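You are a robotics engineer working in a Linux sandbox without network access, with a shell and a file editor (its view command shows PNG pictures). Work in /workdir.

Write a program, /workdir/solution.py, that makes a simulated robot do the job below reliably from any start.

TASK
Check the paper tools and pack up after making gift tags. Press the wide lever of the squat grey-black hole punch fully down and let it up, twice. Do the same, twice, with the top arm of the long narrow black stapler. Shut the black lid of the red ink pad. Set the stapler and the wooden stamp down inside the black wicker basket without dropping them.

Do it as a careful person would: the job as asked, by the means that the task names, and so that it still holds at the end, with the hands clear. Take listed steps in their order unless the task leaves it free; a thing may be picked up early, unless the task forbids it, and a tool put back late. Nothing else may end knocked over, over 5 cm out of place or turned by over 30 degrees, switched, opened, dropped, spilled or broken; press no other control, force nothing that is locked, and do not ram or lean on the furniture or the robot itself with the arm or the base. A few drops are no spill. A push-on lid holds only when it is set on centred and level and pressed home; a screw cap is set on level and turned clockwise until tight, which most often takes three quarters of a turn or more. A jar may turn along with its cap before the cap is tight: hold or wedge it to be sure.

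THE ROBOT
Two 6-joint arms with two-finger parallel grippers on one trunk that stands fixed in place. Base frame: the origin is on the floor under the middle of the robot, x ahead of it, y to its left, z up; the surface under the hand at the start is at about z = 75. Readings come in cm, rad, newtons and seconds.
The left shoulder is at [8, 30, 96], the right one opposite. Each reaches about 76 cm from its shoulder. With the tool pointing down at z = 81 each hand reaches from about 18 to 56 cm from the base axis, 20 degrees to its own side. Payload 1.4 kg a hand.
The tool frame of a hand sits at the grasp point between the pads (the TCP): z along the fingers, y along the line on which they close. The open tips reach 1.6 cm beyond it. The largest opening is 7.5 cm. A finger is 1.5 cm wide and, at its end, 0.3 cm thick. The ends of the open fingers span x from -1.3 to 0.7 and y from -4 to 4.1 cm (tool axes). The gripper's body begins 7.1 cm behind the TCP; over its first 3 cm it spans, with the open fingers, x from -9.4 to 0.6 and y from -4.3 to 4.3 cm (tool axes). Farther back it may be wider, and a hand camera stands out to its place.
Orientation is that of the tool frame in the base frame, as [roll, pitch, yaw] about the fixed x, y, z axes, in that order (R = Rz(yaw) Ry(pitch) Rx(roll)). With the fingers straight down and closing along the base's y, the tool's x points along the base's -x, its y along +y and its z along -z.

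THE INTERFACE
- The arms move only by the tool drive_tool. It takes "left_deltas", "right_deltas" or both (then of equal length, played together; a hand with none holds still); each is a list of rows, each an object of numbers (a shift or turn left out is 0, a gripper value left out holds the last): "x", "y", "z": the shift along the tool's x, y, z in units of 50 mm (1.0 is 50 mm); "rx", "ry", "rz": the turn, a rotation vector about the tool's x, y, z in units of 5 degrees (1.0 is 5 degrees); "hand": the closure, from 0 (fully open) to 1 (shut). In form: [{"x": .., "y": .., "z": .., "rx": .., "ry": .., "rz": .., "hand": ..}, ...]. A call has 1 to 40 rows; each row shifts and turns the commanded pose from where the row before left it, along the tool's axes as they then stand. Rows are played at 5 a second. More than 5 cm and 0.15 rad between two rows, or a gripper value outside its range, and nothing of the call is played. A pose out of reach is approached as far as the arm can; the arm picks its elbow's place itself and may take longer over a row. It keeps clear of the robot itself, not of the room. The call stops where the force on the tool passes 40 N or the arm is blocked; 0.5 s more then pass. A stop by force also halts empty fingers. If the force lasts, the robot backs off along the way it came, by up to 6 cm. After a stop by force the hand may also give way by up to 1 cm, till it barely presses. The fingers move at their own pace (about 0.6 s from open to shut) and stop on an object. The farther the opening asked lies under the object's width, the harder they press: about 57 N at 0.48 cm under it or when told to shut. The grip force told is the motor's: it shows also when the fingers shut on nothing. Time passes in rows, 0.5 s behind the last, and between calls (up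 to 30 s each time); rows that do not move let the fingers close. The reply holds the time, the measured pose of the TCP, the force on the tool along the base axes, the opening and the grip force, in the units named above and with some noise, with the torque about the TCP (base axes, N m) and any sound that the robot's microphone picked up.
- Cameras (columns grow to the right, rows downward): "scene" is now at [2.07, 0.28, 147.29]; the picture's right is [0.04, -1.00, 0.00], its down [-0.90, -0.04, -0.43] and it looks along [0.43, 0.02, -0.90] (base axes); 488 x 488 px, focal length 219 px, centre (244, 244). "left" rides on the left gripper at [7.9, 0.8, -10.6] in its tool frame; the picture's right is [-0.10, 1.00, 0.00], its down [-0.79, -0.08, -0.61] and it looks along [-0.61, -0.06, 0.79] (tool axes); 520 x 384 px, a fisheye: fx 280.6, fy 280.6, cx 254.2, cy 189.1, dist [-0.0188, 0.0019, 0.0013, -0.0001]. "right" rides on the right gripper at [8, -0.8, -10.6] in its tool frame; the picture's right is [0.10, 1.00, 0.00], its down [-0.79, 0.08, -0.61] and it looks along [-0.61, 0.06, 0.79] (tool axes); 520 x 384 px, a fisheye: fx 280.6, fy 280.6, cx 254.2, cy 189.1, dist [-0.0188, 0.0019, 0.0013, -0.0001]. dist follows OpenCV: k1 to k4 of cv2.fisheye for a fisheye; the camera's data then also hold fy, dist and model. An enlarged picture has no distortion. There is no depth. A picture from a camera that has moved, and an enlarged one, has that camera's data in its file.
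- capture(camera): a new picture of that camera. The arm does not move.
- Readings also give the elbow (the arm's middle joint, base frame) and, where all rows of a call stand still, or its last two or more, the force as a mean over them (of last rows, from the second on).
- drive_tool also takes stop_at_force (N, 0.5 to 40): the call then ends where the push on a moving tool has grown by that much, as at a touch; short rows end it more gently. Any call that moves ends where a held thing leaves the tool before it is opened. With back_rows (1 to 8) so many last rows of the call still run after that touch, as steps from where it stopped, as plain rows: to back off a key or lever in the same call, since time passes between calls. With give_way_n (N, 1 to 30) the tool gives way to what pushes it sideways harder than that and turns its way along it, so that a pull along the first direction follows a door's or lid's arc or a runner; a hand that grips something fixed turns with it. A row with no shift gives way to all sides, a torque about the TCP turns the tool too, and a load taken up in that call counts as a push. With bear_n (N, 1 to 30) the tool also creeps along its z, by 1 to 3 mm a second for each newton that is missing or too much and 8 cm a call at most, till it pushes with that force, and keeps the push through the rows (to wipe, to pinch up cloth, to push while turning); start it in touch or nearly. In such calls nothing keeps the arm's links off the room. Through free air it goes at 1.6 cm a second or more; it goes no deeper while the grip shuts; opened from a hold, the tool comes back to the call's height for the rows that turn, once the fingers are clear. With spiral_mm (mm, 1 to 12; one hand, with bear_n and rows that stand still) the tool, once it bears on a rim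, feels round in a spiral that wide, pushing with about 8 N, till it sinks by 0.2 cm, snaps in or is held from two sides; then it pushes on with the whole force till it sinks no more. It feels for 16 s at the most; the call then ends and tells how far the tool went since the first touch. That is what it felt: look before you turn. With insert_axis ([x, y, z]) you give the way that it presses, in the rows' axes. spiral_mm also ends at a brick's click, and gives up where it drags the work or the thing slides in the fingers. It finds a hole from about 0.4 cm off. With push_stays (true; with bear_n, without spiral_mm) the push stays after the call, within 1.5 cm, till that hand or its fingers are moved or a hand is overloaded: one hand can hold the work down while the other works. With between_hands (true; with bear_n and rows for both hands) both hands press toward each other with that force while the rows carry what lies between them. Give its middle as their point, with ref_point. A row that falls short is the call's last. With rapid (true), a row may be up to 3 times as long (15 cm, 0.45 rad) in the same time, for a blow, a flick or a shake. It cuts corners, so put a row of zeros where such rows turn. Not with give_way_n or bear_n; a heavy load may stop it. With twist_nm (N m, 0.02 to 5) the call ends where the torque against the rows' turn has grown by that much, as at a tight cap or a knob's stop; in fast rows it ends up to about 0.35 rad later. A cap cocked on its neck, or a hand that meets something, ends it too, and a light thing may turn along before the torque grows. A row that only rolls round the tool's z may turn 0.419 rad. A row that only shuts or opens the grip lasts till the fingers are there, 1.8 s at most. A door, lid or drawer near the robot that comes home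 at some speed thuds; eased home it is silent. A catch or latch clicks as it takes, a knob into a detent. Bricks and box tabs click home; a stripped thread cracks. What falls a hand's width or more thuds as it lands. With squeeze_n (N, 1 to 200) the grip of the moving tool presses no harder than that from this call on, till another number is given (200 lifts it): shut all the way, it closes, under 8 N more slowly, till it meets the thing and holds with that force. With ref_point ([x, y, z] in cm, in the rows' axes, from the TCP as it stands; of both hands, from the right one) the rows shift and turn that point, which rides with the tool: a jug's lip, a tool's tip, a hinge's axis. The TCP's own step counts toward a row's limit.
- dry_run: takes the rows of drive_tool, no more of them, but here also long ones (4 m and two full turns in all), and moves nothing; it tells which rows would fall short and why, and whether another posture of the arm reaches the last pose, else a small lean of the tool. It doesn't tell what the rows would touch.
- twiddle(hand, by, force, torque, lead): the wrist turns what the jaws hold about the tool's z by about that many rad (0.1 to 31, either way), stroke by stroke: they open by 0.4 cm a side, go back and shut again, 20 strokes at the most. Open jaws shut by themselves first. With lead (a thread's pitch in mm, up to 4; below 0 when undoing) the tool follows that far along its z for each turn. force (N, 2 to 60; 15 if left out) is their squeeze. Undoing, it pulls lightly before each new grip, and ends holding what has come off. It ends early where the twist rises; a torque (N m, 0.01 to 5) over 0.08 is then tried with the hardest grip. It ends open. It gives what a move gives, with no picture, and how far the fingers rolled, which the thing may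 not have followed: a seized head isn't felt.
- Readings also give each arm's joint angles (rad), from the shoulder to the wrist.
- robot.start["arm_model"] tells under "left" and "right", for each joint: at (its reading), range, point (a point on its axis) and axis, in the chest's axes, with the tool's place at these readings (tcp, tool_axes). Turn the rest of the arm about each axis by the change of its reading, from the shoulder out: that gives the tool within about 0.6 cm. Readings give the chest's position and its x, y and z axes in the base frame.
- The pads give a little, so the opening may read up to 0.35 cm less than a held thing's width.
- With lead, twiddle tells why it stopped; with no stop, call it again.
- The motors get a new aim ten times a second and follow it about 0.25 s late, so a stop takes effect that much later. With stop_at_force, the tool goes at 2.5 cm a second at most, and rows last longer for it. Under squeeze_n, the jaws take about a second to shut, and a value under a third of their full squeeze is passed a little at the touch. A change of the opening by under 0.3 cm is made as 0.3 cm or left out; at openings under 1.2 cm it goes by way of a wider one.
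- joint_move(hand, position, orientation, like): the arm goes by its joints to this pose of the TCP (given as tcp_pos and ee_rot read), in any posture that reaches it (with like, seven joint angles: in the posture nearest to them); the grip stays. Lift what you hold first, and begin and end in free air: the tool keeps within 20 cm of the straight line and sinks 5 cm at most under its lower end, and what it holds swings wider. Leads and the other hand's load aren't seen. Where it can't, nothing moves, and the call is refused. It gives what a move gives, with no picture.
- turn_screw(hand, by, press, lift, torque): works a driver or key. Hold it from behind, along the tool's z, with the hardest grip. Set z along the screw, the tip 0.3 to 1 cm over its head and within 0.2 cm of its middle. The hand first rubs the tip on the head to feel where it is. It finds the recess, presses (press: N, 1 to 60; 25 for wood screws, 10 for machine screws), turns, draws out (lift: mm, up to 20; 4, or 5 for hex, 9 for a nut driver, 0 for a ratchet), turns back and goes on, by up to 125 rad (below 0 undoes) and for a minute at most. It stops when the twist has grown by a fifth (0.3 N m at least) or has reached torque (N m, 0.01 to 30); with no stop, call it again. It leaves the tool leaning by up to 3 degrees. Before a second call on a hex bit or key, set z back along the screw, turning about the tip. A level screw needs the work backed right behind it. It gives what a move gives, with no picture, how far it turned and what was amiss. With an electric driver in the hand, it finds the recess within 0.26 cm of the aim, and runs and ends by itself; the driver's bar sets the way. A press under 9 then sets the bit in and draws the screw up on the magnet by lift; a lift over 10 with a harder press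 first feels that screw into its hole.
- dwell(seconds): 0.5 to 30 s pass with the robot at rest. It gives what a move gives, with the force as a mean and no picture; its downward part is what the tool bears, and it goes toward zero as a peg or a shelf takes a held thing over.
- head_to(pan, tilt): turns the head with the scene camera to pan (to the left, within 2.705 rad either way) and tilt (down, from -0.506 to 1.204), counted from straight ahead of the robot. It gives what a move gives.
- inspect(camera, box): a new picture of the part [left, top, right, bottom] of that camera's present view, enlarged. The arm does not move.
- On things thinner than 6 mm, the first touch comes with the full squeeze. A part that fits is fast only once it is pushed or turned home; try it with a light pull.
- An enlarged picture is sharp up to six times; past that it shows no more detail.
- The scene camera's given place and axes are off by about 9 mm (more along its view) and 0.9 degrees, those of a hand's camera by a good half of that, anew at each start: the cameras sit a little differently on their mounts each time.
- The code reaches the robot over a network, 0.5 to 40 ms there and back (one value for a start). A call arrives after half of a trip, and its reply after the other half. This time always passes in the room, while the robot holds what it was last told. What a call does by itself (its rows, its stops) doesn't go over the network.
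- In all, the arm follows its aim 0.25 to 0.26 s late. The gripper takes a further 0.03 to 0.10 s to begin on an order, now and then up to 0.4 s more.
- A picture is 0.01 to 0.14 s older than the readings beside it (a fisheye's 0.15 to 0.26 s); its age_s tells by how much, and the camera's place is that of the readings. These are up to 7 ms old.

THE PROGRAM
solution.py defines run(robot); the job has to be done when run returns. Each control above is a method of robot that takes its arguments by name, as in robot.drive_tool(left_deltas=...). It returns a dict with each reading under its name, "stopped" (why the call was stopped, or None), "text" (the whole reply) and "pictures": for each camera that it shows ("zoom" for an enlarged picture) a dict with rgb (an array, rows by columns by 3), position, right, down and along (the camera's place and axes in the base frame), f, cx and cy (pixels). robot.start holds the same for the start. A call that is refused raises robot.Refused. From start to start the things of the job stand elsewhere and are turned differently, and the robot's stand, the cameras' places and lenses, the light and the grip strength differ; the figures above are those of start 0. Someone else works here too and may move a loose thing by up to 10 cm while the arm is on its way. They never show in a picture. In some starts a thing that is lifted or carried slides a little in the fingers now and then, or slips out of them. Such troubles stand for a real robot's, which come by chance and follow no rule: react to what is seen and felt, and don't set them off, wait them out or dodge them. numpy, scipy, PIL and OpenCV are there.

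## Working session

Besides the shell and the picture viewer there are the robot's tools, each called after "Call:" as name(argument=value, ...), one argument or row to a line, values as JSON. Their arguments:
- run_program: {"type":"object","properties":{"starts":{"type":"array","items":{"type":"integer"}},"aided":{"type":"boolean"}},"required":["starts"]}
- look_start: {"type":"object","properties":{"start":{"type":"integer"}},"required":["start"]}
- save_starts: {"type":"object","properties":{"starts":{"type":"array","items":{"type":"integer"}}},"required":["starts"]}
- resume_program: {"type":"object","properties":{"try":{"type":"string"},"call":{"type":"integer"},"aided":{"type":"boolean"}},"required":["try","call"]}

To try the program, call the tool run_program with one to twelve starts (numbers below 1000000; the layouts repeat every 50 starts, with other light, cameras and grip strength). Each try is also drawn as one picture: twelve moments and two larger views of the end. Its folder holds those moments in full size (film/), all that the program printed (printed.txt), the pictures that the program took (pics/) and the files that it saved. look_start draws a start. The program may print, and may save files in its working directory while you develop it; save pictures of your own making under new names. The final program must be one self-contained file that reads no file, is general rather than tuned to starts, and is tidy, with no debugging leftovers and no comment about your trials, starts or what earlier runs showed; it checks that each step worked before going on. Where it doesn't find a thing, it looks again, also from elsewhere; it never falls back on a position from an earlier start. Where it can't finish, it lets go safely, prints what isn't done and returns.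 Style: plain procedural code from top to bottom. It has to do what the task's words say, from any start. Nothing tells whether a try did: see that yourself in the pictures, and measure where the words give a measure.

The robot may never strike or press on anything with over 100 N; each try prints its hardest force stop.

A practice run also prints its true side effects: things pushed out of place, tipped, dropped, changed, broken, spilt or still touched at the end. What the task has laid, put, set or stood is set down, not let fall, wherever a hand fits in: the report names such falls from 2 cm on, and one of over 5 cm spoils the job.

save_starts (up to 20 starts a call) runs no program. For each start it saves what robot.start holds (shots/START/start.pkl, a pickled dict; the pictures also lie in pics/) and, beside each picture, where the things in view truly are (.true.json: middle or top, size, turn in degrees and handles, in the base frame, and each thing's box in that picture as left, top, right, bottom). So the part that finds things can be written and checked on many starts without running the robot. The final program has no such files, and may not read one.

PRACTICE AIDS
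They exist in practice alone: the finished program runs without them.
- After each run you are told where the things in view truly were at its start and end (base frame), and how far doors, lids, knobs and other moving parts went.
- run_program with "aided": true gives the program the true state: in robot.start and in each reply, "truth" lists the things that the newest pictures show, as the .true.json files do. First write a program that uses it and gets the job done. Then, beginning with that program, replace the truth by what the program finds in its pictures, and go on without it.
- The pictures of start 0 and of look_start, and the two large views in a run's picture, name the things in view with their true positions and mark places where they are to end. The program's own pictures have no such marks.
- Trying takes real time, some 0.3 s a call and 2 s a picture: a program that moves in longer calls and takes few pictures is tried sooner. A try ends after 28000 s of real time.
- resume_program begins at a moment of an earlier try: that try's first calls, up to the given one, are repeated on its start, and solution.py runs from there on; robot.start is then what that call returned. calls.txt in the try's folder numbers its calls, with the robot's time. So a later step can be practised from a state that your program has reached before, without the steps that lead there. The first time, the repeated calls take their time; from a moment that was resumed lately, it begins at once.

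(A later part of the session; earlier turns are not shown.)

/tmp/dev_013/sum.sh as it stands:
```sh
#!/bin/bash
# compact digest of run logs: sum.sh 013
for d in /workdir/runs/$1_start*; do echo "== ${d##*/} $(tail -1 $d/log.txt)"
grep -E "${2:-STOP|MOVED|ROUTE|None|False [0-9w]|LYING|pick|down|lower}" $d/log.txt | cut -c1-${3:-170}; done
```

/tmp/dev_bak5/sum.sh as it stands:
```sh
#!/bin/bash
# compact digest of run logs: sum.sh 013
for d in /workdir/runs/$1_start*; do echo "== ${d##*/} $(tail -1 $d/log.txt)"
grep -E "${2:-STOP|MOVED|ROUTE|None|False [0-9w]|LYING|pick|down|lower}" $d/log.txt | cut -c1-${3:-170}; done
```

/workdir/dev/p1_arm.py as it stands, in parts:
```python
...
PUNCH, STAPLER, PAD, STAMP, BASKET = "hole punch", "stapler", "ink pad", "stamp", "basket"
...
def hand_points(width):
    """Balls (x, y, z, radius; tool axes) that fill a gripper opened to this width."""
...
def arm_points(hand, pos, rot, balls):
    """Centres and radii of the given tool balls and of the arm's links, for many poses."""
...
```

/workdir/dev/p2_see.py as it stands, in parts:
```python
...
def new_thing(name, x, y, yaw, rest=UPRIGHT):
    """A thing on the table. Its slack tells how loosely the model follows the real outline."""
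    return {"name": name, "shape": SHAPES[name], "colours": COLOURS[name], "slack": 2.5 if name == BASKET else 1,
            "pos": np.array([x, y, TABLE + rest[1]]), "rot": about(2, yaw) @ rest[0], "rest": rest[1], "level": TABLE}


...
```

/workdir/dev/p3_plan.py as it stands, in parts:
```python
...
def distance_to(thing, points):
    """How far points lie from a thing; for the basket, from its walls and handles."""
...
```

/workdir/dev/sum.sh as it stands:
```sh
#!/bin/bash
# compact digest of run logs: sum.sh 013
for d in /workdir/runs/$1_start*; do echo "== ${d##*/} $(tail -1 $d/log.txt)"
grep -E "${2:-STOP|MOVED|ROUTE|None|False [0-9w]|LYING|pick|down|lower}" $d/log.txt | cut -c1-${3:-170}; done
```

```bash
cd /workdir; dev/sum.sh 028 'STOP|MOVED|ROUTE|REACH|(press|pick|down [0-9]+|check [0-9]+|lid [0-9]+|lower) False|plan.*None|inbasket.*None|down' 120; grep -c ' press ' runs/028_*/log.txt
```

```text
== 028_start51 473 end calls 224 wall 444
106   MOVED stapler [57.7,8.6,76.6] 20.0 -> [52.5,12,76.6] 32.0 tilt 0 call 68
107   MOVED stapler [52.5,12,76.6] 32.0 -> [50.8,13,76.6] 39.0 tilt 0 call 69
116 press False 4.65 [1.17/3N/0] up -0.0 -0.0
272   ROUTE 145 left 154.9
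291 down 155 True True F [-1,-1,2] w 3.48 apler[-0.5,-0]-1 [75.6,78.8] 0 -0.0
388 down 189 True False F [2,1,-1] w 2.6 stamp[-1.7,0]1 [75,82.5] 3 -0.0
460 down 218 True True F [-0,0,1] w 2.68 stamp[-0.1,-0.1]-1 [75.6,83] 3 -0.0
== 028_start53 386 end calls 197 wall 358
228   MOVED boo basket [54.3,23.1,84.6] 165.0 -> [54.5,23,84.6] 166.0 tilt 0 call 126
230   MOVED boo basket [54.5,23,84.6] 166.0 -> [54.8,23,84.6] 166.0 tilt 0 call 127
231   MOVED boo basket [54.8,23,84.6] 166.0 -> [55.2,22.9,84.6] 166.0 tilt 0 call 128
233 down 129 True True F [-2,0,1] w 3.5 apler[-1.3,-0.2]1 [75.6,78.9] 1 -0.0
299 down 159 True False F [0,-1,-0] w 2.7 stamp[-1.1,-0.7]3 [75,82.2] 0 -0.0
374 down 191 True True F [-1,-1,2] w 2.7 stamp[-0.3,-0.8]-0 [75.6,82.8] 0 -0.0
runs/028_start51/log.txt:5
runs/028_start53/log.txt:4
```

```bash
cd /workdir; awk '$1>195 && $1<236' runs/028_start53/log.txt | grep -v -E 'insp|locate' | cut -c1-170; awk '$1>255 && $1<292' runs/028_start51/log.txt | grep -v -E 'insp|locate' | cut -c1-150; python3 - <<'E'
exec(open('/workdir/dev/t7.py').read().split("if __name__")[0])
for f in sorted(glob.glob('/workdir/runs/028_start53/n*.pkl')+glob.glob('/workdir/runs/025_start76/n*.pkl')+glob.glob('/workdir/runs/024_start3/n*.pkl')):
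    h,aim0,p0,path,p1,things,T,load,w=pickle.load(open(f,'rb'))
    t=T['boo basket']; b=new_thing(BASKET,*t['centre'][:2],np.radians(t['yaw']))
    balls=np.vstack([load,hand_points(w)]); c,r=arm_points(h,p1[0][None],p1[1][None],balls); d=distance_to(b,c[0])-r
    n=len(load); print(f[14:],'load gap',d[:n].min().round(1),'hand gap',d[n:len(balls)].min().round(1),balls[n+d[n:len(balls)].argmin()].round(0),'arm gap',d[len(balls):].min().round(1),'tcp move',(p1[0]-p0[0]).round(1))
E
```

```text
199    lag l r 56 z 10 tilt 49 - [-0,0,0.1] 0
200 sight 112 left apler[-0.5,-1.9]1 z 2.0 0.79 mount 0.57
200 plan 112 stapler (left,(8.6),50,True)
205    lag l r 63 z 9 tilt 50 - [0,0.2,-1] 0
207 check 117 True apler[-0.5,-1.9]1 [-0.1,0.3,-0]
212 pick 120 stapler True w 3.5 [48.5,-16.7,77.1] 5
220    lag l r 53 z 19 tilt 46 L [0.7,-0.3,2.2] 3
225    lag l r 53 z 5 tilt 47 L [0.6,-0,0.8] 2
228   MOVED boo basket [54.3,23.1,84.6] 165.0 -> [54.5,23,84.6] 166.0 tilt 0 call 126
230   NUDGE 126 left [0.2,-0.1,0] [59.4,22.1,81.6] [60,22,80.7] 48
230   MOVED boo basket [54.5,23,84.6] 166.0 -> [54.8,23,84.6] 166.0 tilt 0 call 127
231   NUDGE 127 left [0.3,0,0] [60,22,80.7] [60.3,21.9,80.5] 48
231   MOVED boo basket [54.8,23,84.6] 166.0 -> [55.2,22.9,84.6] 166.0 tilt 0 call 128
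232   NUDGE 128 left [0.4,-0.1,0] [60.3,21.9,80.5] [60.8,21.8,80.5] 48
233    lower True [1.3,-0.3,1.9] [-1.3/6.0/-2N/0.6,-1.1/6.6/-2N/1.3,0.1/5.7/2N/0.6,0.8/5.5/4N/0.6,1.5/5.5/6N/0.6,0.6/5.6/1N/0.6]
233 down 129 True True F [-2,0,1] w 3.5 apler[-1.3,-0.2]1 [75.6,78.9] 1 -0.0
258    lag l r 44 z 10 tilt 50 - [-0.1,0,-0.6] 1
258 sight 137 left apler[0.1,0.4]-1 z -0.1 0.8 mount 0.54
258 plan 137 stapler (left,(4.3),50,True)
264    lag l r 47 z 6 tilt 50 - [-0.2,0.1,-0.7] 1
266 check 142 True apler[0.1,0.4]-1 [-0,-0,0.1]
272 pick 145 stapler True w 3.48 [49.5,13.7,78.3] 3
272   ROUTE 145 left 154.9
279    lag l r 49 z 20 tilt 48 L [0.3,0,1.6] 2
282    lag l r 50 z 6 tilt 48 L [0.4,0.2,0.5] 2
290   NUDGE 154 left [0.1,0.1,0] [55.8,43.8,78.8] [56,43.8,78.6] 48
291    lower True [0.5,0.2,-0] [-0.8/6.6/-1N/3.3,-0.5/4.7/0N/1.3,-0.4/4.0/-1N/0.6,0.3/3.8/1N/0.6,0.9/3.6/4N/0.6,0.3/3.7/2N/0.6]
291 down 155 True True F [-1,-1,2] w 3.48 apler[-0.5,-0]-1 [75.6,78.8] 0 -0.0
024_start3/n125.pkl load gap 3.4 hand gap 3.9 [  9.   1. -12.   2.] arm gap 5.6 tcp move [ 0.3 -0.1 -0.1]
024_start3/n126.pkl load gap 3.3 hand gap 3.9 [  9.   1. -12.   2.] arm gap 5.1 tcp move [ 0.4 -0.2 -0.1]
025_start76/n162.pkl load gap 3.4 hand gap 4.7 [ 0.  4. -5.  0.] arm gap 6.0 tcp move [ 0.2  0.  -1. ]
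025_start76/n164.pkl load gap 3.0 hand gap 4.9 [ 0.  4. -5.  0.] arm gap 5.7 tcp move [ 0.4  0.  -0.1]
028_start53/n126.pkl load gap 2.9 hand gap 5.2 [  9.  -1. -12.   2.] arm gap 5.5 tcp move [ 0.6 -0.1 -1. ]
028_start53/n127.pkl load gap 2.9 hand gap 5.1 [  9.  -1. -12.   2.] arm gap 5.1 tcp move [ 0.3 -0.1 -0.1]
028_start53/n128.pkl load gap 2.7 hand gap 5.0 [  9.  -1. -12.   2.] arm gap 4.6 tcp move [ 0.5 -0.1 -0. ]
```

```bash
cd /workdir; cat dev/build.sh; dev/build.sh; wc -l solution.py; awk 'length>120' solution.py | head; grep -n -i -E "DEV HOOK|truth|pickle|open\(" solution.py | head; ls
```

```text
#!/bin/bash
cd /workdir/dev
for f in p1_arm p2_see p3_plan p4_job; do cat $f.py; [ $f != p4_job ] && echo; done > ../solution.py
[ "$1" = dev ] && cat hook.py >> ../solution.py
[ -n "$2" ] && cat $2 >> ../solution.py
python3 -m py_compile ../solution.py && rm -rf ../__pycache__
1489 solution.py
dev
pics
runs
shots
solution.py
start0
```

```bash
cd /workdir; sed -n 1,330p solution.py
```

```text
"""Try the hole punch and the stapler, shut the ink pad, and pack the stapler and the stamp.

Things are found by fitting the outlines of simple solid models to the pictures: first
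from the head, then from the working hand just before it touches them. Hand poses are
chosen among many candidates by reach and by clearance. Lengths are in cm.
"""
import cv2
import numpy as np
from scipy.ndimage import distance_transform_edt, map_coordinates
from scipy.spatial.transform import Rotation

PUNCH, STAPLER, PAD, STAMP, BASKET = "hole punch", "stapler", "ink pad", "stamp", "basket"
HANDS = ("left", "right")
TABLE = 75.0
UP = np.array([0.0, 0.0, 1.0])

# The arms. Joints are taken as: slew, shoulder, elbow, wrist pitch, wrist yaw, roll.
SLEW_AXIS = {"left": np.array([6.0, 30.0, 96.0]), "right": np.array([6.0, -30.0, 96.0])}
SHOULDER_OUT, UPPER_ARM, FOREARM, WRIST, ELBOW_ZERO = 2.0, 26.4, 25.22, 7.4, 0.2401
WRIST_TO_TCP = np.array([4.41, 0.0, 16.62])
JOINT_LOW = np.array([-2.5, -1.53, ELBOW_ZERO, -1.53, -1.53, -2.05])
JOINT_HIGH = np.array([2.5, 2.05, 3.05, 1.53, 1.53, 2.05])
JOINT_STIFFNESS = np.array([80.0, 80.0, 80.0, 11.0, 10.0, 10.0])  # N m / rad
FINGERTIP = np.array([0.0, 0.0, 1.6])
CAMERA = np.array([8.0, 0.0, -10.6])
WIDE_OPEN = 7.5
NO_LOAD = np.zeros((0, 4))
STILL = {"z": 0.0}


# ---------------------------------------------------------------- geometry

def turn(vector):
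    """Rotation matrices from rotation vectors."""
    vector = np.asarray(vector, float)
    return Rotation.from_rotvec(vector.reshape(-1, 3)).as_matrix().reshape(vector.shape + (3,))


def about(axis, angle):
    """Rotation matrices about the x, y or z axis (0, 1, 2)."""
    return turn(np.multiply.outer(angle, np.eye(3)[axis]))


def turn_between(first, second):
    """The rotation vector, in the axes of first, that leads to second."""
    return Rotation.from_matrix(first.T @ second).as_rotvec()


def unit(vector):
    return vector / np.linalg.norm(vector, axis=-1, keepdims=True)


def ramp(value, zero_at, one_at):
    """A soft threshold that runs from 0 to 1 between two values."""
    return np.clip((value - zero_at) / (one_at - zero_at), 0, 1)


def grid(*axes):
    """All combinations of the given values, one to a row."""
    return np.stack(np.meshgrid(*axes, indexing="ij"), -1).reshape(-1, len(axes)).astype(float)


def attitude(heading, pitch, lean):
    """Tool orientation: fingers pitched from straight down toward the heading, then leant sideways."""
    return about(2, heading) @ about(0, lean) @ about(1, np.pi - np.asarray(pitch))


def bearing(hand, point):
    """The direction in which the arm sees a point."""
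    offset = np.asarray(point)[..., :2] - SLEW_AXIS[hand][:2]
    return np.arctan2(offset[..., 1], offset[..., 0])


def joints_for(hand, pos, rot):
    """Joint angles for tool poses; poses out of reach get a nearly straight elbow."""
    wrist = pos - rot @ WRIST_TO_TCP
    slew = bearing(hand, wrist)
    local = about(2, -slew) @ rot
    yaw = np.arcsin(np.clip(local[..., 1, 2], -1, 1))
    slope = np.arctan2(local[..., 0, 2], local[..., 2, 2]) % (2 * np.pi)
    roll = np.arctan2(local[..., 1, 0], local[..., 1, 1])
    offset = wrist - SLEW_AXIS[hand]
    out = np.hypot(offset[..., 0], offset[..., 1]) - SHOULDER_OUT - WRIST * np.sin(slope)
    up = offset[..., 2] - WRIST * np.cos(slope)
    cosine = (out ** 2 + up ** 2 - UPPER_ARM ** 2 - FOREARM ** 2) / (2 * UPPER_ARM * FOREARM)
    bend = np.arccos(np.clip(cosine, -1, np.cos(0.1)))
    shoulder = np.arctan2(out, up) - np.arctan2(FOREARM * np.sin(bend), UPPER_ARM + FOREARM * np.cos(bend))
    elbow = bend + ELBOW_ZERO
    return np.stack([slew, shoulder, elbow, slope - shoulder - elbow, yaw, roll], -1)


def links_for(hand, joints):
    """The elbow, the wrist's pitch axis, the wrist's centre and the wrist's axes."""
    slew, shoulder, elbow, pitch = np.moveaxis(joints[..., :4], -1, 0)
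    plane = about(2, slew)
    at_elbow = SLEW_AXIS[hand] + SHOULDER_OUT * plane[..., 0] + UPPER_ARM * (plane @ about(1, shoulder))[..., 2]
    at_pitch = at_elbow + FOREARM * (plane @ about(1, shoulder + elbow - ELBOW_ZERO))[..., 2]
    axes = plane @ about(1, shoulder + elbow + pitch)
    return at_elbow, at_pitch, at_pitch + WRIST * axes[..., 2], axes


def pose_for(hand, joints):
    """Tool poses for joint angles."""
    _, _, wrist, axes = links_for(hand, joints)
    rot = axes @ about(0, -joints[..., 4]) @ about(2, joints[..., 5])
    return wrist + rot @ WRIST_TO_TCP, rot


def joint_room(joints):
    """The least angle that any joint has left to its end; a stretched elbow counts as an end."""
    room = np.minimum(joints - JOINT_LOW, JOINT_HIGH - joints)
    room[..., 2] = np.minimum((joints[..., 2] - ELBOW_ZERO - 0.08) / 2.5, room[..., 2])
    return room.min(-1)


def within_reach(hand, pos, rot):
    """The nearest poses that the joints allow; the place goes before the orientation."""
    for _ in range(3):
        reached, rot = pose_for(hand, np.clip(joints_for(hand, pos, rot), JOINT_LOW, JOINT_HIGH))
    return reached, rot


def hand_points(width):
    """Balls (x, y, z, radius; tool axes) that fill a gripper opened to this width."""
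    balls = []
    finger = [(1.4, 0.4, -0.4, 0.3), (0.0, 0.5, -1.8, 0.6), (-1.5, 0.5, -3.3, 1.1),
              (-3.0, 0.5, -5.2, 1.9), (-4.6, 0.5, -8.8, 2.8), (-6.8, 0.5, -9.0, 2.8)]
    for z, near, far, thick in finger:
        for x in np.linspace(near, far, int((near - far) / 2.5) + 2):
            outer = thick * (1 - 0.4 * (near - x) / (near - far))
            balls += [(x, side * (width / 2 + outer - 0.2), z, 0.2) for side in (1, -1)]
    balls += [(x, y, -8.3, 1.3) for x in (-0.4, -4.4, -8.4) for y in (-3.3, 0, 3.3)]
    balls += [(-4.4, 0, -11.5, 3.2), (-4.4, 0, -15, 3.2), (-8.5, 0, -11, 1.8)]
    balls += [(x, 0, -11.9, 1.1) for x in (1, 3.5, 6)] + [(8.7, y, -11.5, 1.7) for y in (-0.7, 0.7)]
    return np.array(balls)


def arm_points(hand, pos, rot, balls):
    """Centres and radii of the given tool balls and of the arm's links, for many poses."""
    elbow, pitch, wrist, axes = links_for(hand, joints_for(hand, pos, rot))
    links = [elbow + (pitch - elbow) * share for share in np.linspace(0, 1, 7)]
    links += [wrist, wrist - 5.5 * axes[..., 0], (wrist + pitch) / 2]
    centres = np.concatenate([pos[:, None] + balls[:, :3] @ rot.transpose(0, 2, 1), np.stack(links, 1)], 1)
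    return centres, np.r_[balls[:, 3], 5.0, [3.6] * 5, 4.2, 4.0, 4.0, 4.0]


# ---------------------------------------------------------------- moving

def pose_of(job, hand):
    """The tool's pose as last read."""
    reading = job["reading"]
    return np.array(reading[hand + "_tcp_pos"]), Rotation.from_euler("xyz", reading[hand + "_ee_rot"]).as_matrix()


def lag_of(job, hand):
    """How far the command lies beyond the tool."""
    return job["aim"][hand][0] - pose_of(job, hand)[0]


def opening_of(job, hand):
    return job["reading"][hand + "_gripper_width"]


def told(job, words):
    """Whether the robot's last reply holds these words."""
    return words in job["reading"]["text"]


def drive(job, hand, rows):
    """Play rows on one arm. False if the robot refused them or ended them early."""
    for first in range(0, len(rows), 40):
        try:
            job["reading"] = job["robot"].drive_tool(**{hand + "_deltas": rows[first:first + 40]})
            ended = job["reading"]["stopped"] or told(job, "out of reach")
        except job["robot"].Refused:
            ended = True
        if ended:
            job["aim"][hand] = pose_of(job, hand)
            job["were_stopped"].add(hand)
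            return False
    return True


def in_steps(poses, pace):
    """The poses with as many in between as keep each step under pace cm and 0.1 rad."""
    steps = poses[:1]
    for (pos, rot), (next_pos, next_rot) in zip(poses, poses[1:]):
        spin = turn_between(rot, next_rot)
        count = int(max(np.linalg.norm(next_pos - pos) / pace, np.linalg.norm(spin) / 0.1)) + 1
        steps += [(pos + (next_pos - pos) * k / count, rot @ turn(spin * k / count)) for k in range(1, count + 1)]
    return steps


def follow(job, hand, poses, pace=2.5):
    """Lead the commanded pose through the given poses, as far as they are in reach, pace cm to a row."""
    places, rots = zip(*in_steps([job["aim"][hand], *poses], pace)[1:])
    path = in_steps([job["aim"][hand], *zip(*within_reach(hand, np.array(places), np.array(rots)))], 4.0)
    rows = []
    for (pos, rot), (next_pos, next_rot) in zip(path, path[1:]):
        values = np.r_[(next_pos - pos) @ rot, np.degrees(turn_between(rot, next_rot))] / 5
        rows.append(dict(zip(("x", "y", "z", "rx", "ry", "rz"), values.tolist())))
    job["aim"][hand] = path[-1]
    return drive(job, hand, rows + [STILL])


def settle(job, hand, pos, tolerance=0.2):
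    """Make up for sag and friction until the tool reads as being at pos."""
    for _ in range(3):
        miss = pos - pose_of(job, hand)[0]
        if np.linalg.norm(miss) < tolerance:
            break
        aim_pos, aim_rot = job["aim"][hand]
        follow(job, hand, [(aim_pos + 0.7 * np.clip(miss, -1, 1), aim_rot)], pace=0.4)


def set_opening(job, hand, width):
    drive(job, hand, [{"hand": float(np.clip(1 - width / WIDE_OPEN, 0, 1))}, STILL])


def pushing_aim(hand, pos, rot, force):
    """The command under which the springy arm, held at this pose, pushes down with this force."""
    joints = joints_for(hand, pos, rot)
    nudged_pos, nudged_rot = pose_for(hand, joints + 1e-4 * np.vstack([np.zeros(6), np.eye(6)]))
    height = (nudged_pos + nudged_rot @ FINGERTIP)[:, 2] / 100
    torque = -force * (height[1:] - height[0]) / 1e-4
    return pose_for(hand, joints + torque / JOINT_STIFFNESS)


def tip_height(job, hand):
    pos, rot = pose_of(job, hand)
    return (pos + rot @ FINGERTIP)[2]


# ---------------------------------------------------------------- the things' shapes
# A shape is a list of convex parts, each given by its corners. The origin is under the
# middle of the foot. x points to the punch's grip, the stapler's hinge, the pad's hinge.

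LID_HINGE, LID_LENGTH, LID_THICK = np.array([3.6, 0.0, 1.0]), 6.95, 0.8
BASKET_FOOT, BASKET_RIM, BASKET_HEIGHT, BASKET_FLOOR = np.array([16.3, 11.2]), np.array([18.4, 13.4]), 14.2, 0.6
KNOB = np.array([0.0, 0.0, 5.8])


def slab(x_from, x_to, half_width, radius, *heights):
    """A rectangle with round corners at each of the heights."""
    return np.array([[x + way * radius * np.cos(a), side * (half_width - radius + radius * np.sin(a)), z]
                     for x, way in ((x_to - radius, 1), (x_from + radius, -1)) for side in (1, -1)
                     for a in np.radians([0, 30, 60, 90]) for z in heights])


def rings(*radius_and_height):
    """Level circles round the z axis."""
    return np.array([[r * np.cos(a), r * np.sin(a), z] for r, z in radius_and_height
                     for a in np.radians(np.arange(0, 360, 20))])


def stapler_shape():
    arm = [[x, side * share * half, low + (top - low) * level]
           for x, half, low, top in [(-6.8, 0.8, 4.2, 5.3), (-6.2, 1.48, 4.4, 5.75), (-4.5, 1.67, 4.3, 5.9),
                                     (0, 1.77, 3.85, 5.6), (4, 1.66, 3.45, 4.85), (6.7, 1.56, 2.95, 4.15),
                                     (7.2, 1.0, 2.8, 3.7)]
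           for side in (1, -1) for share, level in ((1, 0), (1, 0.55), (0.75, 0.9), (0.35, 1))]
    foot = np.vstack([slab(-7.5, 7.5, 1.9, 1.2, 0.15, 0.45), slab(-7.3, 7.3, 1.7, 1.2, 0.7)])
    return [foot, slab(3.8, 6.6, 1.3, 0.2, 0.5, 3.2), np.array(arm)]


def punch_shape():
    cuts = [[[x + bulge * (1 - share ** 2), side * share * 5.3, top - drop] for side in (1, -1)
             for share, drop in ((1, 0.9), (1, 0.35), (0.8, 0.05), (0.45, 0), (0.15, 0))]
            for x, top, bulge in [(-2.95, 4.3, 0), (-0.7, 5.8, 0), (2.15, 6.9, 0), (4.3, 7.3, 0.3)]]
    foot = np.vstack([slab(-5.25, 5.25, 5.75, 1.05, 0.15, 1.05), slab(-5, 5, 5.5, 1.05, 1.4)])
    return [foot, slab(-4.5, -0.5, 5.0, 0.4, 1, 3.6)] + [np.array(a + b) for a, b in zip(cuts, cuts[1:])]


def pad_shape(lid_angle):
    tray = np.vstack([slab(-3.55, 3.55, 5.5, 0.4, 0.05, 1.0), slab(-3.1, 3.1, 5.05, 0.1, 1.35)])
    lid = slab(-LID_LENGTH, 0.05, 5.45, 0.4, 0, LID_THICK)
    return [tray, lid @ about(1, lid_angle).T + LID_HINGE]


def stamp_shape():
    knob = rings((0.62, 4.0), (1.42, 5.7), (1.41, 6.3), (1.32, 6.6), (1.08, 6.87), (0.7, 7.08), (0.25, 7.2))
    return [slab(-2.6, 2.6, 1.6, 0.15, 0.2, 1.6), rings((0.62, 1.6), (0.62, 4.2)), knob]


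def basket_shape():
    return [np.vstack([slab(-16.4, 16.4, 11.35, 2.1, 0.2), slab(-18.4, 18.4, 13.4, 2.35, 13.0, 13.8),
                       slab(-17.9, 17.9, 12.9, 2.35, BASKET_HEIGHT)])]


def finger_shape(width):
    """Both fingers as the hand's camera sees them, in tool axes."""
    sections = [(1.56, 0.4, -0.5, 0.16, 0.27), (0.99, 0.58, -0.46, -0.03, 0.29), (-1.44, 0.68, -2.27, -0.03, 0.63),
                (-4.47, 0.64, -5.79, 0.31, 1.92), (-6.01, 0.72, -9.0, 0.3, 2.43)]
    parts = []
    for side in (1, -1):
        cuts = [[[x, side * (width / 2 + y), z]
                 for x, y in ((near, inner), (near, outer), (far, inner), (far, inner + 0.15))]
                for z, near, far, inner, outer in sections]
        parts += [np.array(a + b) for a, b in zip(cuts, cuts[1:])]
    return parts


SHAPES = {BASKET: basket_shape(), PAD: pad_shape(np.radians(100)), PUNCH: punch_shape(),
          STAPLER: stapler_shape(), STAMP: stamp_shape()}
COLOURS = {BASKET: ["weave"], STAMP: ["wood", "pale"], **dict.fromkeys((PAD, PUNCH, STAPLER), ["solid", "dark"])}
COLOURS_IN_BASKET = {STAMP: ["wood", "grey"], STAPLER: ["grey"]}

# Ways to rest on the table: the rotation and the origin's height. The first is upright.
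UPRIGHT = (np.eye(3), 0.0)
RESTS = {STAPLER: [UPRIGHT, (about(0, np.pi / 2), 1.9), (about(0, -np.pi / 2), 1.9)],
         STAMP: [UPRIGHT, (about(0, np.radians(92)), 1.65), (about(1, np.radians(104)), 2.9)]}


def new_thing(name, x, y, yaw, rest=UPRIGHT):
    """A thing on the table. Its slack tells how loosely the model follows the real outline."""
    return {"name": name, "shape": SHAPES[name], "colours": COLOURS[name], "slack": 2.5 if name == BASKET else 1,
            "pos": np.array([x, y, TABLE + rest[1]]), "rot": about(2, yaw) @ rest[0], "rest": rest[1], "level": TABLE}


def with_lid(pad, angle):
    return dict(pad, shape=pad_shape(angle), lid=angle)


def resting_at(thing, level):
    return dict(thing, pos=np.r_[thing["pos"][:2], level + thing["rest"]])


def parts_of(thing):
    return [part @ thing["rot"].T + thing["pos"] for part in thing["shape"]]
```

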